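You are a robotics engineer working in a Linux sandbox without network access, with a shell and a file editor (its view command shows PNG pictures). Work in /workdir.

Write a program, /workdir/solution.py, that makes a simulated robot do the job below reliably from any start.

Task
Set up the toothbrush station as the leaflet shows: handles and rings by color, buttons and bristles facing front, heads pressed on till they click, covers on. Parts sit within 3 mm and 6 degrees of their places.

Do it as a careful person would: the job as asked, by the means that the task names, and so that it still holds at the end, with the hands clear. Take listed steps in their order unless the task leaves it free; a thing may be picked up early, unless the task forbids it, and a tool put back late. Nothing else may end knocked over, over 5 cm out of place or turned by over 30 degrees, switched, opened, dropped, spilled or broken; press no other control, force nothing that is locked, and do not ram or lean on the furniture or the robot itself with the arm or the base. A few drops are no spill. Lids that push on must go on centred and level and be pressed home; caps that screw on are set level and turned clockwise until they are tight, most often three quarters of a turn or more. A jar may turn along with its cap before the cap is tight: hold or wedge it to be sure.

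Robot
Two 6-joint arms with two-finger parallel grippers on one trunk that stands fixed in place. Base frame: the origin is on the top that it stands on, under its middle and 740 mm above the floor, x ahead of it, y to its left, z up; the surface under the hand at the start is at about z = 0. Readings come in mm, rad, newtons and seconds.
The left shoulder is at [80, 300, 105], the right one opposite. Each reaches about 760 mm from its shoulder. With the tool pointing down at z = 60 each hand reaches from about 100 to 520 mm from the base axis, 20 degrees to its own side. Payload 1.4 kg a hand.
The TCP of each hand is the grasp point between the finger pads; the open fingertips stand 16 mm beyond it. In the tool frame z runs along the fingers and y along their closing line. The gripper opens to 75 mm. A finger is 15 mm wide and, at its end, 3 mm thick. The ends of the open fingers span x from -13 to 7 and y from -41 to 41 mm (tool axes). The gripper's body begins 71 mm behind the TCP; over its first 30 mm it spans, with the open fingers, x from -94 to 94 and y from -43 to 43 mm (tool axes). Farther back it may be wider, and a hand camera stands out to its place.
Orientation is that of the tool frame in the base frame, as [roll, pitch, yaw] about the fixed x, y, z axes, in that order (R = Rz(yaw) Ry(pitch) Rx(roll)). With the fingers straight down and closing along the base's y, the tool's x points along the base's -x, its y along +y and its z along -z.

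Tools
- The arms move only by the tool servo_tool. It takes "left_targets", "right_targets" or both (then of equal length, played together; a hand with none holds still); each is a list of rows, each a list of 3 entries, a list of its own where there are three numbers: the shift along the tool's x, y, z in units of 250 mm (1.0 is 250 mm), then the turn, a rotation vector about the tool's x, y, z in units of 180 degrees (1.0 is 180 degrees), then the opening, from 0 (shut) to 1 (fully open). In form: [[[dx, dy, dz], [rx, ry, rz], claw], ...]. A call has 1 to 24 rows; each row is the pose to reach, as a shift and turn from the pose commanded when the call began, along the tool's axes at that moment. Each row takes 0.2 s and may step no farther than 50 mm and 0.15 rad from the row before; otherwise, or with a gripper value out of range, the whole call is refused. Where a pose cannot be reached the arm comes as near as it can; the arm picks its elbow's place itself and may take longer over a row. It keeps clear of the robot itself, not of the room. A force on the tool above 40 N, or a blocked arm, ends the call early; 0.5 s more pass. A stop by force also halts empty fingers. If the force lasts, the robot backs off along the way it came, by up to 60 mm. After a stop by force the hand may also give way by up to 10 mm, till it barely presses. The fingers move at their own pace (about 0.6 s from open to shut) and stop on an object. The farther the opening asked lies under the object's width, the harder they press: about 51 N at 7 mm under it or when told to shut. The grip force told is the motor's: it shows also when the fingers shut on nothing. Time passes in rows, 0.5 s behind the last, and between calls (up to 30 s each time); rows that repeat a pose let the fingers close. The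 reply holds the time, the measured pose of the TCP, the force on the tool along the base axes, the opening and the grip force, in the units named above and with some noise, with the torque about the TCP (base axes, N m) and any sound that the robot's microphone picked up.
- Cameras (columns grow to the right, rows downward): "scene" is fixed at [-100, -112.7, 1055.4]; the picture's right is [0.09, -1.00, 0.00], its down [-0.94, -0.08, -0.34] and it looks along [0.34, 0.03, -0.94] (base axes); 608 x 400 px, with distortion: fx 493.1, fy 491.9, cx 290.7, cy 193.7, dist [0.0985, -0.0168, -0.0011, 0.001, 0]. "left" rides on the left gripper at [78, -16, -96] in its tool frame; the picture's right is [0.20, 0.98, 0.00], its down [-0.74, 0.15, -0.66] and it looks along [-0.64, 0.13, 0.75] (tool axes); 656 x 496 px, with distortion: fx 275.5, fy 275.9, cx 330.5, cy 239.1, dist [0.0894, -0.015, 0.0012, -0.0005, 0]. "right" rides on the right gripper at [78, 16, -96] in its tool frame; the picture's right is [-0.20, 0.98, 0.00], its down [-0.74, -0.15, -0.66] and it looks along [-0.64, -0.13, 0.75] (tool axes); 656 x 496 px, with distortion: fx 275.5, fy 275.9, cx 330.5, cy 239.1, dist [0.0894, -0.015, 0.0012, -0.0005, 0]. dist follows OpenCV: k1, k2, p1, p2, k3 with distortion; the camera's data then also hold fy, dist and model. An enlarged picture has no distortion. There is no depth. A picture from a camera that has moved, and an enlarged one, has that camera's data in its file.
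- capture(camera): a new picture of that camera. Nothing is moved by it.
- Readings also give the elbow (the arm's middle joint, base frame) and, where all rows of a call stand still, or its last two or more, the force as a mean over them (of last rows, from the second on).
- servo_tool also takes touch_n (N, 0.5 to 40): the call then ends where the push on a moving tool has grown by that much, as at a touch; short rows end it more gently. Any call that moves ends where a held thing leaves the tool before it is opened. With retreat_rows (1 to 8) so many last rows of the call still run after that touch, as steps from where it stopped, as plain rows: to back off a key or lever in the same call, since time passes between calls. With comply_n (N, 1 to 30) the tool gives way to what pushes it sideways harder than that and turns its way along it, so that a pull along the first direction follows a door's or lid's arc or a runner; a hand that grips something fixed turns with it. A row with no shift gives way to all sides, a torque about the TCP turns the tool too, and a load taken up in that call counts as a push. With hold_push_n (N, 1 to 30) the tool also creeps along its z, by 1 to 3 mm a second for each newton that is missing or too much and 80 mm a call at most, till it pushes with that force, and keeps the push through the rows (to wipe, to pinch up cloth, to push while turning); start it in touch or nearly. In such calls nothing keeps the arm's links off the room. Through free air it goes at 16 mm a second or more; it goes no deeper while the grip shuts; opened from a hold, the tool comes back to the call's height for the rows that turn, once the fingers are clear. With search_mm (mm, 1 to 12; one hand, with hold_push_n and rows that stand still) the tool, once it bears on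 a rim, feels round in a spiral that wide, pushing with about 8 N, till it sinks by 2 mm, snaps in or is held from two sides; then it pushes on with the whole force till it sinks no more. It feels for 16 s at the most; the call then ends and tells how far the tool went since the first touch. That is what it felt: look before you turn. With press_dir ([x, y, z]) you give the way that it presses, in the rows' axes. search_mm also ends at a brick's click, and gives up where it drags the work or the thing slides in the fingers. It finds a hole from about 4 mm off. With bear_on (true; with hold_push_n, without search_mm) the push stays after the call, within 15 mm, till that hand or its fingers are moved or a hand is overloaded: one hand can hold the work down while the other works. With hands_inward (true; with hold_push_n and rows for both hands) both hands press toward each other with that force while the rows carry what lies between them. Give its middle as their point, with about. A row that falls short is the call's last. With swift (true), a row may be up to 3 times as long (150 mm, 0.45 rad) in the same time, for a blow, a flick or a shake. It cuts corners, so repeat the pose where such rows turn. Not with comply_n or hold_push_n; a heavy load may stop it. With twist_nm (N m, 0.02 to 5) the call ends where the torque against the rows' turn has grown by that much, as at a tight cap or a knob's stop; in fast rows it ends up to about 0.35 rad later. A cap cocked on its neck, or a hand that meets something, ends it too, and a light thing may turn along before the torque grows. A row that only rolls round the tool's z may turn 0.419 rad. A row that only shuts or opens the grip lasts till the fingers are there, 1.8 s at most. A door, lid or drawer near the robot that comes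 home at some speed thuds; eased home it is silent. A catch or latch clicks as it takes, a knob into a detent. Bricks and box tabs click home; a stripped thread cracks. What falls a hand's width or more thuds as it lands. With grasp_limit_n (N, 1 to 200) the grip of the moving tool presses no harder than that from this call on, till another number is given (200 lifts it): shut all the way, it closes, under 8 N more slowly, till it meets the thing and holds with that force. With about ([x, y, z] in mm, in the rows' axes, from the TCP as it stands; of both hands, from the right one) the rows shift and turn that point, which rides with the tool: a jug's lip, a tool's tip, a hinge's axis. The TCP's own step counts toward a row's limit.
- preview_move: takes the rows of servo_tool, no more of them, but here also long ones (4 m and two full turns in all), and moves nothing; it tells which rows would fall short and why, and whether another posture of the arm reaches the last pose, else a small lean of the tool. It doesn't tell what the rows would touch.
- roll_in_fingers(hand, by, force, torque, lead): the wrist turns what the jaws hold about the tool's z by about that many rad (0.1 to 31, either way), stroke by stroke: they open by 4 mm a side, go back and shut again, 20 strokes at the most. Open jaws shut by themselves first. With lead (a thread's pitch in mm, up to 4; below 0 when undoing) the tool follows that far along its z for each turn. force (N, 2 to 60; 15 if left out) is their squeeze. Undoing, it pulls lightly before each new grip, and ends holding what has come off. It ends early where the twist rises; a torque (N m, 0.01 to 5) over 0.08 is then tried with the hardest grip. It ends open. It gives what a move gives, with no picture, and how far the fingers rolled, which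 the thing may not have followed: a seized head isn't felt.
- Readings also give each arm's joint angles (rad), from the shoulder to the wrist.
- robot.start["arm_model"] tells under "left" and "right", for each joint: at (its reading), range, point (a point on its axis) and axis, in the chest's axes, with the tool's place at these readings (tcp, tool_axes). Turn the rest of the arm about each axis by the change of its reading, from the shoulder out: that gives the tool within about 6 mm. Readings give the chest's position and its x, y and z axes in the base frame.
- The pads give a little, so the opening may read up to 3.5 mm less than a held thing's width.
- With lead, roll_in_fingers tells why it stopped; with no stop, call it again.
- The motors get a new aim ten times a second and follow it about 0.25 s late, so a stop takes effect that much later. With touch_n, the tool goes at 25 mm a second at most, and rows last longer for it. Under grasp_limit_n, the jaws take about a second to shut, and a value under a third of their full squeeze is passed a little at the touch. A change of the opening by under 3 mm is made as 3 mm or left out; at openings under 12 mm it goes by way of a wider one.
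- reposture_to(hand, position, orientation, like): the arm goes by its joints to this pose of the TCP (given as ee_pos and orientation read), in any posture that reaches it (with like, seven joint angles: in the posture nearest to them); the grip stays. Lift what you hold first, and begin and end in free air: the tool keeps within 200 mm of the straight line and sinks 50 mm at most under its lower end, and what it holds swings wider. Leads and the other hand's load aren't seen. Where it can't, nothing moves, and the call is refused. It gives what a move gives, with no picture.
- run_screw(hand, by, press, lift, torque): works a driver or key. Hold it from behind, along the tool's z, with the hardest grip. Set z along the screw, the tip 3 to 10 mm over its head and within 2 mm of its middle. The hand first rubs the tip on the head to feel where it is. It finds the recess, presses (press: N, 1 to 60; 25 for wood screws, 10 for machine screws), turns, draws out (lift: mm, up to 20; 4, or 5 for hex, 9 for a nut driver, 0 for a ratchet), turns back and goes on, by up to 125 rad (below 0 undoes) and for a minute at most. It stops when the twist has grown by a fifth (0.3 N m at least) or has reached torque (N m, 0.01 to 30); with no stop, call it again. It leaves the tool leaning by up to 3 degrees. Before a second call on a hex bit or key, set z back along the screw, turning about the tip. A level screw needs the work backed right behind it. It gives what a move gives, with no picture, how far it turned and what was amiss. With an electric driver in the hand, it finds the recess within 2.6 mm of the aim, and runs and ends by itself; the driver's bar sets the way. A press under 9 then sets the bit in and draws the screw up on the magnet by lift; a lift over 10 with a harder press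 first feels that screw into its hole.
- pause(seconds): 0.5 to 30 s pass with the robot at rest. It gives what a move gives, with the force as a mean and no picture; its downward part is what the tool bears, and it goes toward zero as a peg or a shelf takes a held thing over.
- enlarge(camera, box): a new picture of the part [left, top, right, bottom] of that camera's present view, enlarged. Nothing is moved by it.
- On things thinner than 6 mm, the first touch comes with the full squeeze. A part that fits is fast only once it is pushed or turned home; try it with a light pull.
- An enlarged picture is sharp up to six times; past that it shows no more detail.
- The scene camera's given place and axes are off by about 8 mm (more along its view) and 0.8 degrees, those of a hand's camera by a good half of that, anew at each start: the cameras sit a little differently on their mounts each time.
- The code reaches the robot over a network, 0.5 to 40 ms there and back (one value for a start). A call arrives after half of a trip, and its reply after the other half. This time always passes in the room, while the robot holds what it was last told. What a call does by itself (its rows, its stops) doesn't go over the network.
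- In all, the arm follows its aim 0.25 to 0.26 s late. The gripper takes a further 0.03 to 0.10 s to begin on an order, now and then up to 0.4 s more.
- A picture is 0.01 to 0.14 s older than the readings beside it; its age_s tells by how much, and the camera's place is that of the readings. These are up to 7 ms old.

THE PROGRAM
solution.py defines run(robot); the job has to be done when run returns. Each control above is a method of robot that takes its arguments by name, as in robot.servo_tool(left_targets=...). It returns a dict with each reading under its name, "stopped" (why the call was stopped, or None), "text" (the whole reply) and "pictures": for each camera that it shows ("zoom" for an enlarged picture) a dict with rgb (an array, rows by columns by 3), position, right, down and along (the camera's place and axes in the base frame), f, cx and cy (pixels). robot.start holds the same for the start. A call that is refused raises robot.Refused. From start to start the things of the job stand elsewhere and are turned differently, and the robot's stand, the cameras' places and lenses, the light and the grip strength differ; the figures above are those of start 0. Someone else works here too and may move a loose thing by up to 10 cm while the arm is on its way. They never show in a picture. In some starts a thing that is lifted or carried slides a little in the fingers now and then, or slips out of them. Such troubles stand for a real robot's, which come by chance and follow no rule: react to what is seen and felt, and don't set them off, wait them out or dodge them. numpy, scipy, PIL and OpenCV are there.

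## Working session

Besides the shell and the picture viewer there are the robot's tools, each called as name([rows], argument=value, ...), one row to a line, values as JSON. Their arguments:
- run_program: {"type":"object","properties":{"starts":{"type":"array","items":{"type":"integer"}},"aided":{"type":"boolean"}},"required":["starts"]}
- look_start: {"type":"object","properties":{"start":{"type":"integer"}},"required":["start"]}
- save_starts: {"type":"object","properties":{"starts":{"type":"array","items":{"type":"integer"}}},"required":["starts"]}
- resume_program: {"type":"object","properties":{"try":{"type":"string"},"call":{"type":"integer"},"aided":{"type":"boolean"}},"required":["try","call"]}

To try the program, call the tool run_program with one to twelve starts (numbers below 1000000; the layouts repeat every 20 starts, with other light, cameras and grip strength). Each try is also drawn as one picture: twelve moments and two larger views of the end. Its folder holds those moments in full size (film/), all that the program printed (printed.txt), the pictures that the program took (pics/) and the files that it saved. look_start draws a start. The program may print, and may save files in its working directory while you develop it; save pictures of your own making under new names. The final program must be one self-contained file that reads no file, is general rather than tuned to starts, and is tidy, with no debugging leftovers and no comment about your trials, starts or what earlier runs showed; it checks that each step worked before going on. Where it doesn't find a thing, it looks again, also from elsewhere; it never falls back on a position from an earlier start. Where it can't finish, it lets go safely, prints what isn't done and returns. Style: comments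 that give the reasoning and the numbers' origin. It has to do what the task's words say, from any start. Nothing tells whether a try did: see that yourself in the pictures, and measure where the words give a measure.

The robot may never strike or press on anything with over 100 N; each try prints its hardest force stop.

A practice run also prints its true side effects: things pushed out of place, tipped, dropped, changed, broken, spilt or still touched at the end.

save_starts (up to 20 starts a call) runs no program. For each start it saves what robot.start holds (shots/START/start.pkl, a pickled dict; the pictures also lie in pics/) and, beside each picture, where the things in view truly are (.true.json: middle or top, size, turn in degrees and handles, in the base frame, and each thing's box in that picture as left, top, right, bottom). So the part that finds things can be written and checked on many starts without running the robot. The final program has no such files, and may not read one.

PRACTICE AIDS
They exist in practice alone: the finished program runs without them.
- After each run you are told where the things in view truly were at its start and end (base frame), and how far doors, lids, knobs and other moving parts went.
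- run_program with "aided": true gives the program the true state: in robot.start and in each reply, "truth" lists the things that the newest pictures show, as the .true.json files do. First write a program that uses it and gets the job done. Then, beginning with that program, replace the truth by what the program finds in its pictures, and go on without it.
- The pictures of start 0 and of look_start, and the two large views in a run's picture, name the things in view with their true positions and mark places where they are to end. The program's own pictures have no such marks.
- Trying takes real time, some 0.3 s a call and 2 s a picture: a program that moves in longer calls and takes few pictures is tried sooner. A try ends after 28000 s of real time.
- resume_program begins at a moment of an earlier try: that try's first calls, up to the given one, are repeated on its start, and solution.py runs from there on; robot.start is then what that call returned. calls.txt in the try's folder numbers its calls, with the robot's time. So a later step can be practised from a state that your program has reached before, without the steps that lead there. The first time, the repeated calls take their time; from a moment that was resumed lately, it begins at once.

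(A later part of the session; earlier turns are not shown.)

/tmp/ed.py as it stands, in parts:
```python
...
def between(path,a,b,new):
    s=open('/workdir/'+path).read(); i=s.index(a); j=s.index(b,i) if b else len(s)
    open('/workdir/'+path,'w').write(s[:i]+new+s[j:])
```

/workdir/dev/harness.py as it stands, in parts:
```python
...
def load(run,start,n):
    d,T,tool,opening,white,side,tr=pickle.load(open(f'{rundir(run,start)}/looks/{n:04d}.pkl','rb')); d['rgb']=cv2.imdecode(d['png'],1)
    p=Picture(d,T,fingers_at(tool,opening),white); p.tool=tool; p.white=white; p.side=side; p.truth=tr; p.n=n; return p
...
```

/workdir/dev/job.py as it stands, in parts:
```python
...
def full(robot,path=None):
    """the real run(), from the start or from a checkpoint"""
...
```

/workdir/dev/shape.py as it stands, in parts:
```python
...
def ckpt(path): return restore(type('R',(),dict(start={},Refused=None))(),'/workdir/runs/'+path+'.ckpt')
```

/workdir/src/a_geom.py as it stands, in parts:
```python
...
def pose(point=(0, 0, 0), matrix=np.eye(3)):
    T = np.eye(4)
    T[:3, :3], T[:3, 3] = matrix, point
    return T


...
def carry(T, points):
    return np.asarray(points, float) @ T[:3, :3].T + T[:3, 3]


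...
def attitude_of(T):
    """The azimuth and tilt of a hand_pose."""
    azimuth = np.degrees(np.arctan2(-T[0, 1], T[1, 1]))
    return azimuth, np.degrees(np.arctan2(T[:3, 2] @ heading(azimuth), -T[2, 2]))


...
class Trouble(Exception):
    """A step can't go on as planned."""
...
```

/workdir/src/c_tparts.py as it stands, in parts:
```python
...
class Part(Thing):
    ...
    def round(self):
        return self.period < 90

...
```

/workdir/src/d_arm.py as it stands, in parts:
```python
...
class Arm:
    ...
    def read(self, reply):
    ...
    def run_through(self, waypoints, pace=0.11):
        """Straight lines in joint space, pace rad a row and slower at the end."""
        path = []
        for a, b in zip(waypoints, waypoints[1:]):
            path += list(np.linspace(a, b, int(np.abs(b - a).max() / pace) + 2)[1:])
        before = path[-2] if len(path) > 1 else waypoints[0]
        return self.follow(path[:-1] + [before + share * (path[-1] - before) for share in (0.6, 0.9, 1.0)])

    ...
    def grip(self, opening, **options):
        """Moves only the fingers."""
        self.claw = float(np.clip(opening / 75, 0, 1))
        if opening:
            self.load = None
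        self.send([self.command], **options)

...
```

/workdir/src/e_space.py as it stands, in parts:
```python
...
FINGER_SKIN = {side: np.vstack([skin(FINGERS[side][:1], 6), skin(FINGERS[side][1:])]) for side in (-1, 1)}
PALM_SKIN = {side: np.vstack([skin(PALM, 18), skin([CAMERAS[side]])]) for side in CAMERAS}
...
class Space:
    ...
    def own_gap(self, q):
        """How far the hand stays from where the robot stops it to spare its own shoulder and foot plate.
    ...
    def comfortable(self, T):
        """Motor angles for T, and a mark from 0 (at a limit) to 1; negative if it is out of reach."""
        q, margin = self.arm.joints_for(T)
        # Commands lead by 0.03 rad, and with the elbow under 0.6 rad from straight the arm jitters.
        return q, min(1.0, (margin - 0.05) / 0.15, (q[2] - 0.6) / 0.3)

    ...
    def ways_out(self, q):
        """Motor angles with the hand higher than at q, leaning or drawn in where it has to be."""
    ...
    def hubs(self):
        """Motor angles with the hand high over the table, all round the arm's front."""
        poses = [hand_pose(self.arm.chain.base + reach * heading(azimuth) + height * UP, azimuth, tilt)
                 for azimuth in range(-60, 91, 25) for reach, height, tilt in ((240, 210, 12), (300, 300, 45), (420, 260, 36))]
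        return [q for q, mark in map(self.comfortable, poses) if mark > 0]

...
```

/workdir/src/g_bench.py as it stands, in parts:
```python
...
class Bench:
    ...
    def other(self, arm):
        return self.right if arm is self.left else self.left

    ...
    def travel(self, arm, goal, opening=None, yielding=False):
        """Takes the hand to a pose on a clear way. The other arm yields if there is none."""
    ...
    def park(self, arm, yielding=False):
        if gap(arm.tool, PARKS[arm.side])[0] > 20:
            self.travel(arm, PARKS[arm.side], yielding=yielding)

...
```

```bash
cd /workdir; cat dev/ed.py dev/shape.py dev/part.py dev/sum.py dev/multi.py dev/supp.py dev/held.py; ls runs | tail -14; ls runs/029_start5; python3 - <<'E'
import json,glob
for s in range(20):
    f=glob.glob(f'shots/{s}/pics/*scene.true.json')+glob.glob(f'shots/{s}/*scene.true.json')
    t=json.load(open(f[0]))
    t=t if isinstance(t,list) else t.get('things',t)
    print(s,[(x['name'][:14],round(x['yaw'])) for x in t if 'handle' in x['name']])
E
```

```text
def edit(path,*pairs):
    s=open('/workdir/'+path).read()
    for a,b in zip(pairs[::2],pairs[1::2]):
        assert s.count(a)==1,(path,s.count(a),a[:70])
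        s=s.replace(a,b)
    open('/workdir/'+path,'w').write(s)
def between(path,a,b,new):
    s=open('/workdir/'+path).read(); i=s.index(a); j=s.index(b,i) if b else len(s)
    open('/workdir/'+path,'w').write(s[:i]+new+s[j:])
# shape calibration: shapefit(make, params, groups); group = dict(pics=[...], pose=T, fixed=[Thing...], make_args=(), sd=(shift,turn))
def shapefit(make,params,groups,reaches=(2,1.2,.8,.6),psd=1.0):
    names=list(params); p=np.array([params[k] for k in names],float); p0=p.copy()
    def mv(T,x,piv): return pose(piv+x[:3],rot(x[3:]))@pose(-piv)@T
    for reach in reaches:
        obs=[]; off=len(p); slots=[]
        for g in groups:
            g['thing']=Thing(make(dict(zip(names,p)),*g.get('args',())),g['pose']); allt=[g['thing']]+g.get('fixed',[])
            g['piv']=g['pose'][:3,3].copy(); g['o']=off; off+=6*(1+len(g['pics']))
            for k,pic in enumerate(g['pics']):
                for ti,t in enumerate(allt):
                    for pi,pc in enumerate(t.pieces):
                        if not pc.paint: continue
                        X,N=pic.outline(t,pc,allt+g.get('hide',[]))
                        if len(X):
                            f,w=pic.edges(X,N,pc.paint,reach); sc=pic.focal[0]/np.linalg.norm(X-pic.eye,axis=1)
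                            ok=w>0.5
                            if ok.any(): obs.append((g,k,ti,pi,f[ok],N[ok]*(-1 if pc.hole else 1),1/(0.1*sc[ok]+0.5)))
        def res(x):
            out=[(x[:len(p)]+p-p0)/psd]; P=dict(zip(names,p+x[:len(p)])); cache={}
            for g in groups:
                o=g['o']; s,t=g.get('sd',(5,2)); sd=np.r_[np.ones(3)*s,np.ones(3)*np.radians(t)]; out.append(x[o:o+6]/sd)
                out.append(x[o+6:o+6+6*len(g['pics'])]/np.tile([5,5,5,.02,.02,.02] if g.get('fixed') else [.3,.3,.3,.003,.003,.003],len(g['pics'])))
            for g,k,ti,pi,f,N,w in obs:
                o=g['o']; a=g.get('args',())
                if a not in cache: cache[a]=make(P,*a,corners=True)
                C=carry(mv(g['pose'],x[o:o+6],g['piv']),cache[a][pi]) if ti==0 else carry(g['fixed'][ti-1].pose,g['fixed'][ti-1].pieces[pi].corners)
                pic=g['pics'][k]; u=pic.pixels(carry(inverse(mv(pic.pose,x[o+6+6*k:o+12+6*k],g['piv'])),C))
                out.append(((u@N.T).max(0)-(f*N).sum(1))*w)
            return np.concatenate(out)
        r=least_squares(res,np.zeros(off),loss='cauchy',f_scale=1.5*reach,max_nfev=6,x_scale='jac',diff_step=None); x=r.x
        p+=x[:len(p)]
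        for g in groups:
            o=g['o']; g['pose']=mv(g['pose'],x[o:o+6],g['piv'])
            for k,pic in enumerate(g['pics']): pic.pose=mv(pic.pose,x[o+6+6*k:o+12+6*k],g['piv'])
    sd=np.sqrt(np.diag(np.linalg.pinv(r.jac.T@r.jac)))[:len(p)]
    print('  '.join(f'{k}={v:.2f}±{s:.2f}' for k,v,s in zip(names,p,sd)))
    P=dict(zip(names,p))
    for g in groups: g['thing']=Thing(make(P,*g.get('args',())),g['pose'])
    return P
def maker(f):
    def make(P,*a,corners=False):
        L=f(type('P',(),P),*a)
        return [np.asarray(l[0],float) for l in L] if corners else [Piece(*l) for l in L]
    return make
def ckpt(path): return restore(type('R',(),dict(start={},Refused=None))(),'/workdir/runs/'+path+'.ckpt')
#!/usr/bin/env python3
# part.py RUN START "part name" [first] [count] [regex]
import sys,re
L=open(f'/workdir/runs/{int(sys.argv[1]):03d}_start{sys.argv[2]}/log.txt').read().splitlines()
i=0 if sys.argv[3]=='setup' else next(k for k,l in enumerate(L) if l.startswith('PART') and sys.argv[3] in l)
j=next((k for k in range(i+1,len(L)) if L[k].startswith('PART')),len(L))
a=int(sys.argv[4]) if len(sys.argv)>4 else 0; n=int(sys.argv[5]) if len(sys.argv)>5 else 40
L=[l for l in L[i:j] if len(sys.argv)<7 or re.search(sys.argv[6],l)]
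for l in L[a:][:n]:
    l=re.sub(r'\s+',' ',l).replace('[ ','[').replace(' ]',']').replace('np.float64','').replace('array','')
    l=re.sub(r'-?\d+\.\d{3,}',lambda m:'%.1f'%float(m[0]),l)
    l=re.sub(r'\[(-?\d+\.\d*(?:e\S+)?) (-?\d+\.\d*) (-?\d+\.\d*)\]',lambda m:'[%.1f %.1f %.1f]'%tuple(map(float,m.groups())),l)
    print(l.replace('-0.0','0').replace('.0 ',' ').replace('.0]',']').replace(', ',',')[:170])
#!/usr/bin/env python3
# compact summary: sum.py RUN [START..]
import sys,glob,re,itertools
ds=sorted(glob.glob(f'/workdir/runs/{int(sys.argv[1]):03d}_*'),key=lambda d:int(d.split('start')[1]))
for d in ds:
    if len(sys.argv)>2 and d.split('start')[1] not in sys.argv[2:]: continue
    try: L=open(d+'/log.txt').read().splitlines()
    except Exception: continue
    out=[];last=0;part='setup'
    for l in L:
        l=re.sub(r'\s+',' ',l).strip()
        if l.startswith('PART'): part=l[5:].replace(' of the','').replace(' brush','')
        m=re.match(r'CHECKPOINT (\S+) call (\d+)',l)
        if m:
            n=int(m[2]); 
            if n-last>(120 if part in('setup','drip insert') else 75): out.append(f'[{part} {n-last}c]')
            last=n
        if re.match(r'TROUBLE|STOP|FAILED|SKIPPED|gone|\w*Error|\S*Trouble',l):
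            out.append(re.sub(r'the |of |brush ','',l).replace('TROUBLE ','')[:70])
    res=[]
    for k,g in itertools.groupby(out,key=lambda s:re.sub(r'\d+$','',s)):
        g=list(g); res.append(g[0]+(f' x{len(g)}' if len(g)>1 else ''))
    print('==',d.split('/')[-1],'done',sum(l.startswith('DONE') for l in L),'calls',last,'|',' ; '.join(res)[:900])
#!/usr/bin/env python3
# multi.py cols width run:start:n ...
exec(open('/workdir/dev/env.py').read())
from plot import *
cols,w=sys.argv[1:3]; w=int(w); ims=[]
for a in sys.argv[3:]:
    run,start,n=a.split(':'); n=min(looks(run,start),key=lambda k:abs(k-int(n)))
    p=load(run,start,n); im=cv2.resize(overlay(p,[]),(w,w*496//656),interpolation=cv2.INTER_AREA)[::-1,::-1].copy(); cv2.putText(im,f'{start}:{n} {p.side[0]}',(5,20),0,.6,(0,255,255),2); ims.append(im)
grid(ims,int(cols))
import sys,glob,re,collections,numpy as np
np.set_printoptions(precision=2,suppress=True,linewidth=200)
S=collections.defaultdict(list); first=collections.defaultdict(list)
for d in sorted(glob.glob(f'/workdir/runs/{int(sys.argv[1]):03d}_*'),key=lambda d:int(d.split('start')[1])):
    cur=[];part=None;bad=False; prev=''
    for l in open(d+'/log.txt'):
        if l.startswith('PART'): part=l[5:].strip(); cur=[]; bad=False
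        elif 'TROUBLE' in l and 'place' in l: bad=True
        elif l.startswith('  measure'):
            m=re.search(r'(\[\[.*\]\]) (\d+)$',l.strip()); a=np.array(eval(m[1]))
            mv=[np.array(x.split(),float) for x in re.findall(r'\[([^\[\],]*)\]',l.split('moved')[1])]
            if a.shape[1]==2: cur.append(np.r_[a[0],a[1:].max(0),np.linalg.norm(mv[0]),np.linalg.norm(mv[1]),int(d.split('start')[1]),int(m[2]),'watch' in prev])
        elif l.startswith('DONE') and not bad and cur:
            k=[k for k in('cover','head','ring','handle','insert','tumbler','paste','floss') if k in part][0]
            S[k]+=cur[:-1]; S[k+' let go']+=cur[-1:]; first[k]+=[c for c in cur if c[8]]
        prev=l
for k,v in S.items():
    v=np.array(v); print(f'{k:15s}',len(v),'p3',np.percentile(v[:,:4],3,axis=0),'med',np.median(v[:,:4],axis=0))
for k,v in first.items():
    v=np.array(v); print(k,'first: part moved',np.percentile(v[:,4],[50,90,100]),'station moved',np.percentile(v[:,5],[50,90,100]),'poor',[(int(r[6]),int(r[7]),*r[:4].tolist()) for r in v if r[:4].min()<0.45][:6])
import sys,glob,re
for d in sorted(glob.glob(f'/workdir/runs/{int(sys.argv[1]):03d}_*'),key=lambda d:int(d.split('start')[1])):
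    L=open(d+'/log.txt').read().splitlines(); out=[]
    for a,b in zip(L,L[1:]):
        if a.startswith('  gripped') and 'examine' in b:
            m=re.match(r'\s*examine (.*?) \[.*moved \[(.*?)\] \[(.*?)\] (\S+) (\S+) (\d+)',b)
            mv=[float(x) for x in m[2].split()]
            if float(m[4])<0.72 or max(map(abs,mv))>3: out.append(f"{m[1].replace(' of the','').replace(' brush','')} {m[4]} dz{mv[2]:.0f} #{m[6]}")
    print(d.split('_')[-1],'; '.join(out))
028_start8
028_start9
029_start1
029_start10
029_start11
029_start12
029_start13
029_start2
029_start3
029_start4
029_start5
029_start6
029_start7
029_start8
calls.txt
film
film.png
log.txt
looks
p0.ckpt
p1.ckpt
p10.ckpt
p11.ckpt
p12.ckpt
p13.ckpt
p14.ckpt
p15.ckpt
p16f.ckpt
p2.ckpt
p3.ckpt
p4.ckpt
p5.ckpt
p6.ckpt
p7.ckpt
p8.ckpt
p8f.ckpt
p9.ckpt
pics
printed.txt
setup.ckpt
solution.py
0 [('blue brush han', -90), ('pink brush han', -90), ('green brush ha', -90), ('orange brush h', -90)]
1 [('blue brush han', -90), ('pink brush han', -90), ('green brush ha', -90), ('orange brush h', -90)]
2 [('blue brush han', -88), ('pink brush han', -88), ('green brush ha', -88), ('orange brush h', -88)]
3 [('blue brush han', -90), ('pink brush han', -90), ('green brush ha', -90), ('orange brush h', -90)]
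4 [('blue brush han', -90), ('pink brush han', -90), ('green brush ha', -90), ('orange brush h', -90)]
5 [('blue brush han', -90), ('pink brush han', -90), ('green brush ha', -90), ('orange brush h', -90)]
6 [('blue brush han', -90), ('pink brush han', -90), ('green brush ha', -90), ('orange brush h', -90)]
7 [('blue brush han', -90), ('pink brush han', -90), ('green brush ha', -90), ('orange brush h', -90)]
8 [('blue brush han', -90), ('pink brush han', -90), ('green brush ha', -90), ('orange brush h', -90)]
9 [('blue brush han', -90), ('pink brush han', -90), ('green brush ha', -90), ('orange brush h', -90)]
10 [('blue brush han', -90), ('pink brush han', -90), ('green brush ha', -90), ('orange brush h', -90)]
11 [('blue brush han', -90), ('pink brush han', -90), ('green brush ha', -90), ('orange brush h', -90)]
12 [('blue brush han', -90), ('pink brush han', -90), ('green brush ha', -90), ('orange brush h', -90)]
13 [('blue brush han', -90), ('pink brush han', -90), ('green brush ha', -90), ('orange brush h', -90)]
14 [('blue brush han', -90), ('pink brush han', -90), ('green brush ha', -90), ('orange brush h', -90)]
15 [('blue brush han', -90), ('pink brush han', -90), ('green brush ha', -90), ('orange brush h', -90)]
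16 [('blue brush han', -90), ('pink brush han', -90), ('green brush ha', -90), ('orange brush h', -90)]
17 [('blue brush han', -90), ('pink brush han', -90), ('green brush ha', -90), ('orange brush h', -90)]
18 [('blue brush han', -90), ('pink brush han', -90), ('green brush ha', -90), ('orange brush h', -90)]
19 [('blue brush han', -90), ('pink brush han', -90), ('green brush ha', -90), ('orange brush h', -90)]
```

```bash
cd /workdir; cp -r src bak/src_29_1340; cat > /tmp/e1.py <<'E'
exec(open('/workdir/dev/ed.py').read())
between('src/e_space.py','    def gap_to(self','    def own_gap','''    def gaps_to(self, points, radius=0.0):
        """The least gap between balls round the points and each of the solids."""
        gaps = np.full(len(self.solids), self.ENOUGH)
        near = np.linalg.norm(points[:, None] - self.middles, axis=2) < self.radii + self.ENOUGH + radius
        for i in np.flatnonzero(near.any(0)):
            back, piece = self.solids[i]
            depth = carry(back, points[near[:, i]]) @ piece.planes[:, :3].T + piece.planes[:, 3]
            gaps[i] = min(self.ENOUGH, depth.max(1).min() - radius)
        return gaps

    def gap_to(self, points):
        return self.gaps_to(points).min()

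    def gaps(self, q, opening):
        """The gaps (mm) at these motor angles: to each solid, to the robot itself and to the table."""
        tool, joints, _ = self.arm.links(q)
        local = np.vstack([FINGER_SKIN[side] + [0, side * opening / 2, 0] for side in (-1, 1)]
                          + [PALM_SKIN[self.arm.side]])
        points = carry(tool, np.vstack([local, self.load]))
        links = np.vstack([np.linspace(joints[2], joints[3], 6), joints[4:]])
        camera = carry(tool, CAMERAS[self.arm.side].middle)
        return np.r_[np.minimum(self.gaps_to(points), self.gaps_to(links, 42)), self.own_gap(q) + 4, camera[2] - 36,
                     points[:, 2].min() + 12]

    def clearance(self, q, opening):
        return self.gaps(q, opening).min()

''')
between('src/e_space.py','    def route(self',None,'''    def scattered(self, q, count):
        """Motor angles at random round q, to get out of a corner that no simple lift leaves."""
        trials = q + np.random.default_rng(0).normal(size=(8 * count, 6)) * [0.3, 0.2, 0.25, 0.25, 0.3, 0.3]
        low, high = self.arm.chain.limits.T
        return (trial for trial in trials if (trial > low + 0.05).all() and (trial < high - 0.05).all() and trial[2] > 0.5)

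    def route(self, goal, opening):
        """Waypoints from where the arm stands to the motor angles goal, on straight lines in joint space, or None.

        It is the shortest way that keeps 15 mm clear, or else 9 or 4. From a thing that is nearer than
        that at one of its ends, it draws away by 25 mm for each rad."""
        ends, known = [self.arm.q, goal], {}

        def clear(q, wanted):
            for each in ends + [q]:
                if each.tobytes() not in known:
                    known[each.tobytes()] = self.gaps(each, opening)
            least = np.minimum(*(known[end.tobytes()] - 2 + 25 * np.abs(q - end).max() for end in ends))
            return (known[q.tobytes()] >= np.minimum(wanted, least)).all()

        def open_way(a, b, wanted):
            line = np.linspace(a, b, int(np.abs(b - a).max() / 0.035) + 2)
            return all(clear(q, wanted) for q in [*line[4::8], *line[2::4], *line])

        stops = self.ways_out(self.arm.q) + self.ways_out(goal) + self.hubs()
        for wanted, extra in ((15, 0), (9, 0), (9, 20), (4, 30)):
            nodes = ends + [q for q in stops if clear(q, wanted)]
            for end in ends:
                nodes += itertools.islice((q for q in self.scattered(end, extra) if clear(q, wanted)), extra)
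            nodes = np.array(nodes)
            lengths = np.abs(nodes[:, None] - nodes) @ [1, 1, 1, 1, 0.3, 0.3] + 0.05
            for _ in range(600):
                before, way = dijkstra(lengths, indices=1, return_predecessors=True)[1], [0]
                if before[0] < 0:
                    break
                while way[-1] != 1:
                    way.append(before[way[-1]])
                legs = [sorted(leg) for leg in zip(way, way[1:])]
                # The legs at the ends are the likeliest to be blocked.
                blocked = next((leg for leg in sorted(legs) if not open_way(*nodes[leg], wanted)), None)
                if blocked is None:
                    return list(nodes[way])
                lengths[blocked, blocked[::-1]] = np.inf
        return None
''')
between('src/g_bench.py','    def travel(self','    def park','''    def travel(self, arm, goal, opening=None, yielding=False):
        """Takes the hand to a pose on a clear way. The other arm yields if it is in that way."""
        def way(least):
            space = self.space(arm)
            return space.route(q, arm.opening) if space.clearance(q, arm.opening) > least else None

        arm.correction = np.eye(4)
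        q, mark = self.space(arm).comfortable(goal)
        if mark < -1:
            raise Trouble("the %s arm can't reach %s" % (arm.side, goal[:3, 3].round()))
        # The fingers travel at the narrower of their two openings.
        if opening is not None and opening < arm.opening - 3:
            arm.grip(opening)
        # A goal is planned to be clear, but for the millimetres by which the things have been measured anew.
        least = max(-6, min(5, self.space(arm, alone=True).clearance(q, arm.opening) - 1))
        route = way(least)
        if route is None and not yielding:
            self.park(self.other(arm), yielding=True)
            route = way(least)
        if route is None:
            raise Trouble("the %s arm finds no clear way" % arm.side)
        stopped = arm.run_through(route)
        if stopped:
            raise Trouble("the %s arm was stopped on its way: %s" % (arm.side, stopped))
        if opening is not None and opening > arm.opening + 3:
            arm.grip(opening)

''')
E
python3 /tmp/e1.py; python3 dev/sum.py 29 | cut -c1-700
```

```text
== 029_start1 done 20 calls 1070 | head pink isn't where it was 475 x2 ; station can't be found 647
== 029_start2 done 15 calls 887 | [setup 128c] ; pink handle doesn't go onto its place 208 ; [pink handle 106c] ; gone ['head blue brush'] 356 ; gone ['head pink brush'] 402 ; head green isn't where it was 645 x2 ; [head green 76c] ; place cover blue is out reach 751 x4 ; FAILED cover blue place cover blue is out reach ; right arm can't reach [ 139. -217. 260.] 796 ; place cover blue is out reach 887 x4 ; FAILED cover blue place cover blue is out reach ; place cover blue is out reach 887 x4 ; FAILED cover blue place cover blue is out reach
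== 029_start3 done 15 calls 723 | gone ['head green brush'] 288 ; cover orange can't be gripped where it stands 684 ; STOP call 691 left stopped in row 4 (left hand): force on tool passed  ; cover orange isn't where it was 693 ; cover orange can't be gripped where it stands 696 x2 ; FAILED cover orange cover orange can't be gripped where it stands ; cover orange can't be gripped where it stands 702 x4 ; FAILED cover orange cover orange can't be gripped where it stands ; cover orange can't be gripped where it stands 714 x4 ; FAILED cover orange cover orange can't be gripped where it stands
== 029_start4 done 20 calls 1530 | [blue ring 80c] ; gone ['head blue brush'] 339 ; [cover green 92c] ; tumbler doesn't go onto its place 1042 x4 ; FAILED tumbler tumbler doesn't go onto its place ; [tumbler 453c]
== 029_start5 done 16 calls 913 | blue handle doesn't go onto its place 169 ; [blue handle 115c] ; right arm finds no clear way 511 x4 ; FAILED head blue right arm finds no clear way ; cover orange can't be reached from this side 858 ; right arm finds no clear way 913 x4 ; FAILED drip insert right arm finds no clear way ; right arm finds no clear way 913 x4 ; FAILED drip insert right arm finds no clear way ; right arm finds no clear way 913 x4 ; FAILED drip insert right arm finds no clear way
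== 029_start6 done 17 calls 842 | cover pink isn't where it was 553 ; right arm finds no clear way 708 ; drip insert slipped out fingers 709 ; right arm finds no clear way 723 ; STOP call 820 left out reach [324.59 -19.05 143.84] [0.2 2.8 1.6] ; left arm was stopped on its way: out reach 820 ; STOP call 822 left out reach [310.52 -48.88 253.58] [ 0.7 -0.6 1.3] ; left arm was stopped on its way: out reach 822 ; STOP call 824 left out reach [310.54 -48.82 253.24] [0.9 0.1 1.2] ; left arm was stopped on its way: out reach 824 ; STOP call 826 left out reach [310.35 -49.06 252.8 ] [1.4 0.4 1.9] ; left arm was stopped on its way: out reach 826 ; FAILED tumbler left arm was stopped on its way: out 
== 029_start7 done 16 calls 772 | head blue isn't where it was 387 ; head orange isn't where it was 503 ; STOP call 750 left out reach [335. -53.58 131.87] [-1.6 8.6 -0.1] ; left arm was stopped on its way: out reach 750 ; STOP call 752 left out reach [334.81 -54.34 132.4 ] [-1.6 8.9 0.4] ; left arm was stopped on its way: out reach 752 ; STOP call 754 left out reach [335.05 -54.96 132.69] [-0.9 8.9 1.7] ; left arm was stopped on its way: out reach 754 ; STOP call 756 left out reach [335.28 -54.98 132.83] [-1.2 7.3 1.3] ; left arm was stopped on its way: out reach 756 ; FAILED drip insert left arm was stopped on its way: out reach ; STOP call 758 left out reach [335.47 -55.26 133.14] [-1.7 8
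== 029_start8 done 7 calls 1318 | [setup 154c] ; blue ring doesn't go onto its place 507 ; blue ring isn't where it was 520 ; blue ring can't be found 541 x2 ; FAILED blue ring blue ring can't be found ; [blue ring 271c] ; green ring can't be gripped where it stands 618 ; fingers missed green ring 632 ; gone ['head green brush'] 637 ; fingers missed green ring 649 x2 ; FAILED green ring fingers missed green ring ; gone ['head blue brush'] 663 ; blue ring doesn't go onto its place 922 x2 ; [blue ring 391c] ; fingers missed green ring 1105 ; green ring slipped out fingers 1122 ; green ring can't be found 1154 x2 ; FAILED green ring green ring can't be found ; [green ring 95c] ; green ring can'
== 029_start10 done 20 calls 1363 | [setup 130c] ; orange handle doesn't go onto its place 447 ; [orange handle 253c] ; station can't be found 1181 x3 ; [toothpaste 143c]
== 029_start11 done 11 calls 1234 | [setup 131c] ; blue handle doesn't go onto its place 224 ; [blue handle 171c] ; gone ['head orange brush'] 494 ; green ring isn't where it was 498 ; head orange doesn't go onto its place 905 ; head orange isn't where it was 917 ; head orange can't be found 949 x2 ; FAILED head orange head orange can't be found ; [head orange 278c] ; head orange can't be found 1016 x4 ; FAILED head orange head orange can't be found ; [head orange 127c] ; head orange can't be found 1140 x4 ; FAILED head orange head orange can't be found ; [head orange 124c]
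== 029_start12 done 16 calls 1065 | [setup 136c] ; gone ['head orange brush'] 427 ; [cover blue 78c] ; cover orange doesn't go onto its place 966 ; [cover orange 245c] ; STOP call 1043 left out reach [333.9 -67.97 136.32] [-0.6 9.9 3.5] ; left arm was stopped on its way: out reach 1043 ; STOP call 1045 left out reach [333.95 -68.66 136.25] [-0.8 8.8 2.7] ; left arm was stopped on its way: out reach 1045 ; STOP call 1047 left out reach [333.5 -69.35 136.27] [-0.9 9.3 3.2] ; left arm was stopped on its way: out reach 1047 ; STOP call 1049 left out reach [333.3 -69.92 136.11] [-1.2 8.1 3.9] ; left arm was stopped on its way: out reach 1049 ; FAILED drip insert left arm was stopped on its way: o
== 029_start13 done 19 calls 1214 | [setup 122c] ; head blue isn't where it was 413 ; cover blue isn't where it was 571 ; cover blue doesn't go onto its place 741 ; [cover blue 215c] ; cover pink isn't where it was 783 ; STOP call 793 left out reach [188.87 379.05 43.51] [-0.6 -0.6 1.5] ; STOP call 795 left out reach [189.05 378.75 43.24] [0.2 0.5 0.4] ; STOP call 797 left out reach [189.31 378.55 43.31] [0.5 0.3 0.8] ; STOP call 902 left out reach [188.46 319.34 59.01] [ 0.7 0.4 -0.7] ; STOP call 905 left out reach [188.44 319.34 59.01] [-0.2 -0.3 -0.4] ; STOP call 907 left out reach [188.44 319.34 59.01] [ 0.3 -0.1 0.5] ; STOP call 909 left out reach [188.35 319.33 58.95] [ 0.7 -0.2 0.4] ;
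```

```bash
cd /workdir; cat > /tmp/t1.py <<'E'
exec(open('/workdir/dev/env.py').read())
log=print
for name in ('029_start5/p8f','029_start5/p16f'):
    b=ckpt(name); arm=b.right; arm.correction=np.eye(4); sp=b.space(arm)
    print(name,arm.q,arm.tool[:3,3],attitude_of(arm.tool),'clear',sp.clearance(arm.q,75),arm.opening,b.left.tool[:3,3])
    q,_=sp.comfortable(PARKS['right']); t=time.time(); r=sp.route(q,arm.opening); print(time.time()-t,r and [arm.links(x)[0][:3,3].round() for x in r])
E
python3 /tmp/t1.py; python3 dev/part.py 29 6 "drip insert" 0 30;  python3 dev/part.py 29 5 "drip insert" 0 12
```

```text
029_start5/p8f [ 2.16 -0.55  1.89  1.07  2.33  0.73] [  5.43 -63.86 259.83] (np.float64(70.7100086444984), np.float64(56.54623673086869)) clear 20.60313416732214 74.9 [287.61 270.01 221.77]
2.5740017890930176 [array([  5., -64., 260.]), array([ 93., -84., 270.]), array([ 270., -370.,  190.])]
029_start5/p16f [ 2.15 -0.45  1.61  1.25  2.3   0.69] [  7.96 -64.3  312.66] (np.float64(72.01934641206304), np.float64(56.25860942597137)) clear 20.043287333706694 74.9 [288.62 269.85 221.62]
0.6574430465698242 [array([  8., -64., 313.]), array([ 96., -89., 322.]), array([ 270., -370.,  190.])]
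PART drip insert
 restage right drip insert 4 ((90.0),(14.0)) [391 -75.8 0] -150.0
 round 4 of 4 [-2.7 -1.6 1.6] [0.3 0 0.1] [0 0 0] 0.8 701
 examine drip insert [234.5 -400.7 4.8] -91.5 0.4 moved [0.3 0.3 0.3] [-0.3 0 -0.3] 0.96 False 702
 examine drip insert [234.3 -400.7 4.5] -91.6 0.5 moved [-0.2 0.1 -0.3] [0 0.1 -0.1] 0.94 False 704
 gripped 20.4 [-0.3 -0.2 -0.3] ((-1.5),(14.3)) 35.6
 examine drip insert [233.1 -399.9 44] -91.9 0.5 moved [0.7 -0.1 -0.4] [0 0 -0.1] 0.95 False 708
 TROUBLE the right arm finds no clear way 708
 TROUBLE the drip insert slipped out of the fingers 709
 round 3 of 3 [0.7 -0.8 1.2] [0.2 -0.1 0] [0 0 0] 0.4 711
 scan drip insert [244.77 -398.17] 0.96 (([245.72,-399.64,4.]),-94) 712
 restage right drip insert 4.3 ((90.0),(14.0)) [413 -31.9 0] -120.0
 round 4 of 4 [-2.2 -1.4 1.6] [0.3 -0.1 0] [0 0 0] 0.4 714
 examine drip insert [245.3 -399.6 4.3] -94.1 0.3 moved [0 0.2 0.3] [-0.1 -0.1 -0.1] 0.96 False 715
 examine drip insert [246 -399.7 4.1] -94.5 0.6 moved [0.7 -0.1 -0.2] [-0.3 0.1 -0.4] 0.94 False 717
 gripped 20.6 [-0.8 -0.1 -0.5] ((-4.1),(13.9)) 39.6
 examine drip insert [244.3 -399.1 44.9] -94.3 0.7 moved [-0.1 -0.1 0.3] [0 0.2 0.2] 0.96 False 723
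 TROUBLE the right arm finds no clear way 723
 round 4 of 7 [0 -2.4 -1.2] [-0.2 0 0.1] [0 0 0] 0 726
 examine drip insert [259.6 -123.7 45.4] 0.7 0.3 moved [-0.1 -0.2 0.1] [-0.2 0.3 0.6] 0.95 False 727
 restage left drip insert 3.8 ((0),(34.0)) [435 34.1 0] -120.0
 round 4 of 5 [2.2 -1.6 -3.4] [-0.2 0.1 0.1] [0 0 0] 2.4 736
 examine drip insert [262.2 -120.7 -0.5] -0.1 0.6 moved [0 0.1 0.1] [0 0.2 -0.1] 1 False 737
 examine drip insert [262.1 -120.7 -1.4] -0.1 0.5 moved [-0.1 0 -0.9] [-0.2 -0.1 0] 0.98 False 739
 gripped 58 [-1 2.6 -0.9] ((-0.3),(34.5)) 76.7
 examine drip insert [261.1 -121 30] -0.2 1.2 moved [-0.4 0 0.4] [-0.2 0 0.1] 0.98 False 745
 round 2 of 3 [3.7 -2.4 -2.2] [0.2 0.1 0.2] [0 0 0] 0 748
 examine drip insert [442 29.7 43.9] -120.5 0.7 moved [0.1 0.1 0] [0 -0.2 0] 0.99 False 749
 plan 3.68 ((90.0),(34.0)) ((-92.1),(34.2))
 round 1 of 1 [0.7 -1.3 0.8] [-0.1 0.1 0] [0 0 0] 0.1 757
PART drip insert
 restage right drip insert 4.9 ((90.0),(14.0)) [391 -74.8 0] -150.0
 TROUBLE the right arm finds no clear way 913
 restage right drip insert 3.8 ((90.0),(14.0)) [391 -74.8 0] -150.0
 TROUBLE the right arm finds no clear way 913
 restage right drip insert 3.6 ((180.0),(14.0)) [435 -8.8 0] -120.0
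 TROUBLE the right arm finds no clear way 913
 restage right drip insert 2.8 ((90.0),(14.0)) [391 -74.8 0] -150.0
 TROUBLE the right arm finds no clear way 913
FAILED drip insert the right arm finds no clear way
 TRUTH [('station',218,32,18,179,0),('insert',239,-412,12,-105,0)]
CHECKPOINT p16f call 913 clock 1076.7 {'servo_tool': (537,1989),'capture': (56,83),'enlarge': (320,347)} cpu 178
```

```bash
cd /workdir; python3 dev/part.py 29 13 "cover of the pink" 0 32 | cut -c1-150; grep -n "out of reach" runs/029_start13/calls.txt | head -3 | cut -c1-600; sed -n 793,795p runs/029_start13/calls.txt | cut -c1-700;  python3 dev/part.py 29 13 "cover of the green" 0 14 | cut -c1-150; python3 dev/part.py 29 3 "cover of the orange" 0 12 | cut -c1-150
```

```text
PART cover of the pink brush
 plan -0.83 ((180.0),(34.0)) ((-2.2),(33.9))
 round 1 of 2 [3.4 1.6 6.5] [0.1 -0.1 0.4] [6.1 -0.6 -0.1] 3 782
 examine cover of the pink brush [208.8 376.4 7.9] -93.2 0.1 moved [3.6 -0.2 0.1] [0.1 0.1 -5.4] 0.3 True 783
 TROUBLE the cover of the pink brush isn't where it was 783
 round 1 of 1 [4.3 1.4 6.3] [-0.1 0.1 0] [0 0 0] 0.4 785
 scan cover of the pink brush [185.13 378.61] 1 (([185.69,378.28,7.57]),-88) 786
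 restage left cover of the pink brush 4.5 ((90.0),(-6.0)) [303 231.2 4] -120.0
 round 2 of 3 [0.3 0.3 9.1] [0 0.1 -0.6] [1.8 1.1 0] 2 788
 examine cover of the pink brush [184.4 377.9 10.3] -88.7 0.8 moved [-1.4 -0.5 3] [-0.8 0 -1.3] 0.95 False 789
 examine cover of the pink brush [184.4 377.8 11.8] -88.5 0.7 moved [0 -0.1 1.4] [0.1 0.1 0.1] 0.91 False 791
 STOP call 793 left out of reach [188.9 379.1 43.5] [-0.6 -0.6 1.5]
 STOP call 795 left out of reach [189.1 378.8 43.2] [0.2 0.5 0.4]
 STOP call 797 left out of reach [189.3 378.6 43.3] [0.5 0.3 0.8]
 gripped 18.8 [0.8 -0.6 -5.3] ((0.9),(-6.7)) 34
 examine cover of the pink brush [184.5 379.3 56.3] -88.1 1.4 moved [-1.2 0.3 1.1] [0.3 1.2 0.4] 1 False 800
 round 2 of 2 [14.1 -4.4 -1.6] [0.4 -1 0.2] [0 0 0] 0 802
 examine cover of the pink brush [311.1 222.6 50.5] -119.1 0.8 moved [0 0 0.1] [0 -0.1 0.2] 0.99 False 803
 plan 3.5 ((90.0),(34.0)) ((-92.2),(33.5))
 round 5 of 5 [8.3 0.2 3.3] [0.1 -0.3 0.1] [-0.2 3.2 -0.1] 1.5 811
 examine cover of the pink brush [304.1 235.6 4.8] -115.1 0.6 moved [-0.6 0.6 1.1] [0.6 -0.3 4.8] 1 False 812
 examine cover of the pink brush [304.2 235 4.8] -115.6 0.7 moved [0.1 -0.6 0] [0.1 0.1 -0.6] 1 False 814
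 gripped 19 [0.4 -0.4 -0.7] ((-25.4),(34.3)) 38
 examine cover of the pink brush [305 235.8 48.1] -115.3 0.7 moved [0.1 0.8 0.3] [0 0.3 0.3] 0.97 False 819
 post 614 (2.0,([193.48,-50.7 ,286.73]),((42.7),(44.0)))
 watch [2.5 -0.7 -5.9] 1 821
 measure [0.8 3.1 45.3] [-0.1 -0.5 -0.5] moved [-1.1 0.4 1.2] [0.2 1.8 1.4] [0 0 0] [-2.8 -0.6 2.3] [[0.96,0.95],[0.0,0],[1.0,0],[0.9,0.91]] 823
 measure [-1.2 -0.5 27.6] [-0.1 -0.6 0.6] moved [0.2 0 0.2] [-0.5 -0.4 0.6] [0 0 0] [-0.8 -0.3 -0.3] [[1.0,1],[0.0,0],[0.0,0],[0.9,0.9]] 829
 measure [0.1 -0.3 30.2] [0.1 -0.4 0.5] moved [0 0 0] [0.3 -0.1 -0.3] [0 0 0] [-0.2 -0.5 -0.2] [[1.0,1],[0.0,0],[0.0,0],[0.91,0.88]] 833
 thread 26.5 [0.6 21.1] [1.1 -0.1 0.6]
 press 6 [-0.7 0.2 0.2] [1.4 -1.4 7.4] 19 False
 measure [-0.9 0.4 1.1] [-0.4 0.3 0.2] moved [0.4 -0.2 -1.1] [0 0 0.4] [0 0 0] [-0.1 1.2 0.5] [[1.0,0.96],[0.0,0],[0.97,0.52],[0.86,0.93]] 839
793 923.2 s reposture_to
794 923.9 s servo_tool
795 924.7 s reposture_to
PART cover of the green brush
 restage left cover of the green brush 5.3 ((90.0),(-6.0)) [325 232.6 4] -90.0
 round 1 of 2 [-2.4 1.2 3.1] [0 0 0.1] [0 -2 0] 0.8 847
 examine cover of the green brush [182.3 259.8 7.5] -90.3 0.2 moved [-21.9 -1.7 -0.2] [0.1 -0.4 -1.8] 1 True 848
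 examine cover of the green brush [183.3 259.1 7.4] -90.3 0.1 moved [1 -0.8 -0.1] [0 0.1 0] 1 False 850
 gripped 18.8 [-1.1 0.1 -0.1] ((-0.5),(-6.1)) 34
 examine cover of the green brush [184.9 259.3 51.8] -89.7 0.4 moved [-0.2 0.4 -0.3] [-0.4 0.3 0.5] 0.97 False 854
 round 0 of 0 [0 0 0] [0 0 0] [0 0 0] 0 856
 examine cover of the green brush [323.6 234.5 52.3] -89.7 0.5 moved [-0.1 0 0] [-0.1 0.2 0.3] 0.99 False 857
 plan 3.32 ((90.0),(34.0)) ((-92.5),(33.2))
 round 1 of 1 [-2.2 -0.8 3] [-0.1 0 0] [0.4 0.1 0] 0.2 865
 examine cover of the green brush [325.3 233.5 4] -89.7 0.7 moved [-0.1 0.4 0.1] [0.6 0.1 0.2] 0.99 False 866
 examine cover of the green brush [325.8 232.2 3.6] -90.2 1 moved [0.5 -1.2 -0.4] [0.3 0.1 -0.5] 1 False 868
 gripped 19 [0 -0.1 -0.2] ((-0.2),(34.0)) 34
PART cover of the orange brush
 TROUBLE the cover of the orange brush can't be gripped where it stands 684
 round 0 of 0 [0 0 0] [0 0 0] [0 0 0] 0 686
 scan cover of the orange brush [230.99 294.46] 1 (([236.96,294.29,1.97]),-25) 687
 plan 2.41 ((90.0),(42.0)) ((-89.2),(41.9))
 round 1 of 1 [0.2 -1.7 -0.7] [0 -0.1 0.1] [0 0.3 0] 0.1 689
 examine cover of the orange brush [236.5 294.8 1.9] -25.3 0.7 moved [-0.4 0.1 -0.1] [0.2 0.6 0] 1 False 690
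 STOP call 691 left stopped in row 4 (left hand): the force on the tool passed its limit at 40 N (the readings are from after the stop); the commanded
 examine cover of the orange brush [241.5 297.2 2] -24.1 0.8 moved [5 2.4 0.1] [-0.1 0.1 1.2] 0.24 True 692
 TROUBLE the cover of the orange brush isn't where it was 693
 round 0 of 0 [0 0 0] [0 0 0] [0 0 0] 0 695
 scan cover of the orange brush [240.48 296.84] 0.99 (([247.12,297.22,0.98]),-15) 696
```

```bash
cd /workdir; python3 dev/multi.py 4 400 29:6:552 29:13:570 29:13:783 29:13:794 29:1:475 29:2:645 29:7:387 29:13:413
```

```text
(no output)
```

View /workdir/v/a.png

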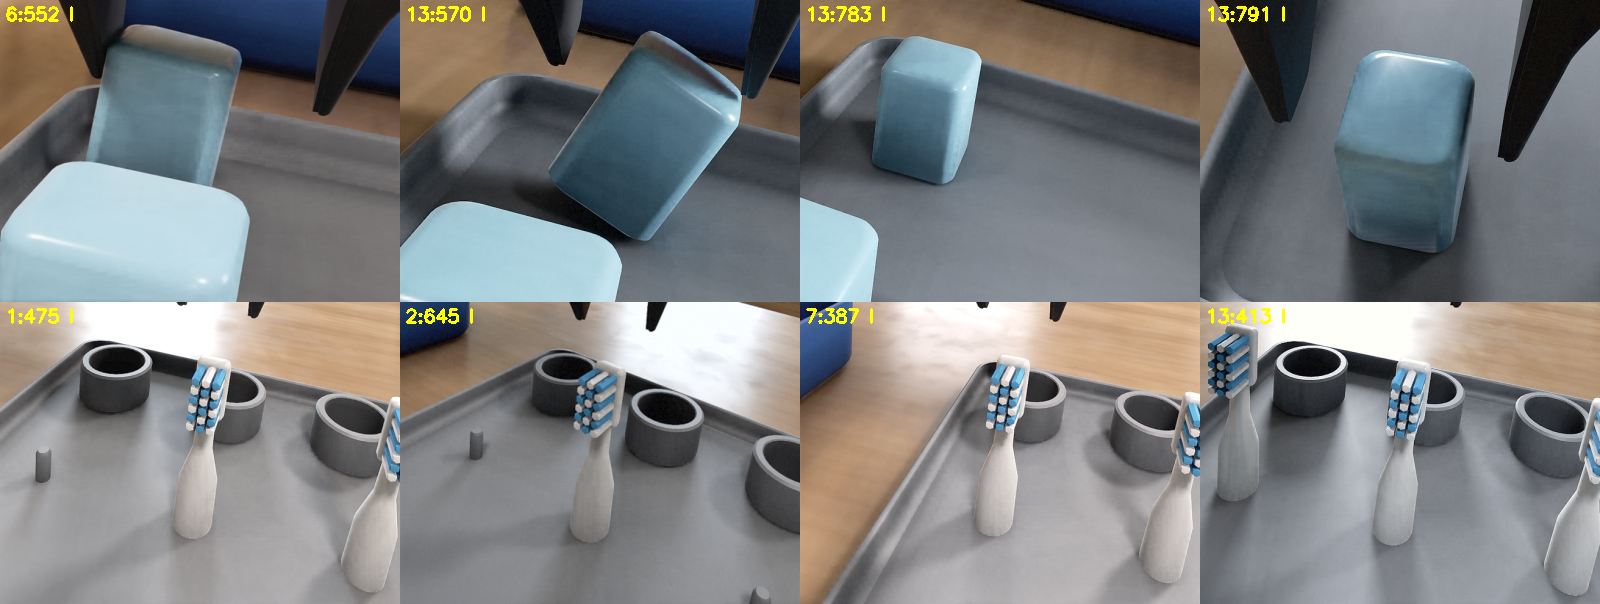

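```bash
cd /workdir; python3 dev/part.py 29 13 setup 0 80 "round|scan" | tail -28 | cut -c1-130; cat > /tmp/t2.py <<'E'
exec(open('/workdir/dev/env.py').read())
import json
for s in (1,2,3,4,5,6,7,8,10,11,12,13):
    b=ckpt(f'029_start{s}/setup'); t=json.load(open(glob.glob(f'shots/{s}/pics/*scene.true.json')[0])); t=t if isinstance(t,list) else t['things']
    out=[]
    for key,parts in (('handle',b.handles),('ring',b.rings),('cover',b.covers)):
        T=np.array([x['centre'][:2] for x in t if key in x['name']])
        if len(T): out.append(key+str(np.array([p.pose[:2,3]-T[np.linalg.norm(T-p.pose[:2,3],axis=1).argmin()] for p in parts if p.pose is not None]).round().astype(int).tolist()).replace(' ',''))
    print(s,*out)
E
python3 /tmp/t2.py
```

```text
 round 2 of 2 [-1.2 -0.1 0.9] [0.1 -0.3 0] [0 0 0] 0.3 82
 scan toothpaste [291. -304.] 0.31 (([290.43,-300.08,2.57]),-82) 83
 round 2 of 2 [0.3 0.8 1.8] [-0.1 -0.4 0] [0 0 0] 0.9 85
 scan toothpaste [289. -264.] 0.29 (([284.31,-261.6 ,3.92]),7) 86
 round 1 of 1 [1.5 0.4 3.8] [0.1 -0.2 0] [0 0 0] 0.1 88
 round 2 of 2 [-2.2 0.5 -0.1] [0 -0.1 0] [0 0 0] 0.7 90
 scan drip insert [183.35 -380.52] 0.99 (([180.75,-369.11,5.63]),-83) 91
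 scan toothpaste [267. -288.] 0.79 (([267.14,-287.01,3.09]),-85) 92
 round 1 of 1 [3.8 -6.5 6.5] [-0.1 0.1 0.2] [0 0 0] 0 102
 scan blue handle [370. 252.] 0.93 (([368.13,252.35,7.05]),-91) 103
 scan pink handle [376. 374.] 0.96 (([371.72,373.72,8.24]),-92) 104
 scan green handle [368. 192.] 0.99 (([366.77,192.21,6.49]),-91) 105
 scan orange handle [374. 314.] 0.9 (([369.22,312.46,7.34]),-91) 106
 round 4 of 4 [4.6 0 9.8] [-0.3 -0.2 0] [-0.8 0 -0.1] 0.4 108
 scan blue ring [247. 317.41] 0.93 (([245.69,317.41,8.55]),-62) 109
 scan pink ring [243. 195.41] 1 (([241.48,195.96,10.06]),-114) 110
 scan green ring [239. 369.41] 0.97 (([238.4 ,369.91,8.22]),-43) 111
 scan orange ring [243. 255.41] 0.97 (([243.31,256.37,10.06]),-81) 112
 scan cover of the blue brush [189. 259.41] 1 (([186.17,258.01,10.66]),-91) 113
 scan cover of the pink brush [183. 315.41] 1 (([187.87,318.86,11.]),-90) 114
 scan cover of the green brush [187. 373.41] 0.97 (([189.75,380.34,10.2]),-90) 115
 scan cover of the orange brush [199. 195.41] 1 (([188.53,195.37,3.32]),-91) 116
 scan head of the blue brush [314.8 189.9] 0.84 (([304.33,193.39,6.]),-91) 117
 scan head of the pink brush [168.99 303.89] 0.22 (([168.88,305.84,3.75]),-8) 118
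 scan head of the pink brush [316.98 257.87] 0.89 (([305.14,254.59,6.07]),-92) 119
 scan head of the green brush [171.82 350.7] 0.24 (([170.69,351.55,3.78]),-25) 120
 scan head of the green brush [314.6 319.57] 0.9 (([306.34,315.46,7.47]),-91) 121
 scan head of the orange brush [305.88 378.89] 0.68 (([308.85,377.07,7.01]),-108) 122
1 handle[[12,-6],[15,-6],[10,-7],[13,-6]] ring[[13,-3],[10,-3],[15,-2],[12,-3]] cover[[13,-2],[12,-2],[10,-62],[15,-1]]
2 handle[[-4,0],[-2,0],[-4,0],[-4,0]] ring[[-3,1],[-4,1],[-3,1],[-3,1]] cover[[-3,0],[-3,1],[-1,-80],[-3,1]]
3 handle[[7,3],[6,1],[8,3],[7,2]] ring[[8,3],[7,3],[8,3],[8,3]] cover[[8,3],[8,3],[8,3],[9,-58]]
4 handle[[6,-5],[10,-7],[4,-6],[9,-7]] ring[[10,-1],[5,-1],[12,0],[7,-1]] cover[[9,1],[8,1],[11,1],[5,-60]]
5 handle[[-16,17],[-20,17],[-14,17],[-18,17]] ring[[-19,13],[-15,13],[-21,13],[-17,13]] cover[[-16,10],[-18,11],[-14,-50],[-20,12]]
6 handle[[-6,6],[-7,5],[-4,5],[-7,6]] ring[[-7,4],[-5,4],[-8,4],[-6,4]] cover[[-5,2],[10,-43],[-7,3],[-7,3]]
7 handle[[-5,11],[-8,11],[-4,11],[-7,11]] ring[[-7,10],[-5,9],[-8,9],[-6,10]] cover[[-7,8],[-7,-36],[-6,8],[-9,9]]
8 handle[[5,11],[4,13],[7,10],[5,12]] ring[[5,13],[6,12],[4,13],[6,11]] cover[[5,11],[6,11],[6,-49],[5,11]]
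10 handle[[6,-7],[10,-10],[3,-7],[9,-9]] ring[[10,-3],[4,-2],[12,-3],[7,-3]] cover[[10,-1],[8,-1],[5,-60],[12,0]]
11 handle[[3,-7],[10,-8],[-1,-7],[8,-8]] ring[[9,0],[1,1],[12,0],[5,1]] cover[[8,3],[18,-48],[5,3],[12,4]]
12 handle[[6,-5],[10,-5],[4,-5],[8,-5]] ring[[9,-1],[4,0],[11,-1],[7,-1]] cover[[9,1],[-7,-42],[7,1],[11,2]]
13 handle[[14,-8],[18,-6],[13,-8],[15,-7]] ring[[14,-3],[9,-4],[15,-1],[11,-4]] cover[[11,-2],[13,-1],[15,0],[14,-5]]
```

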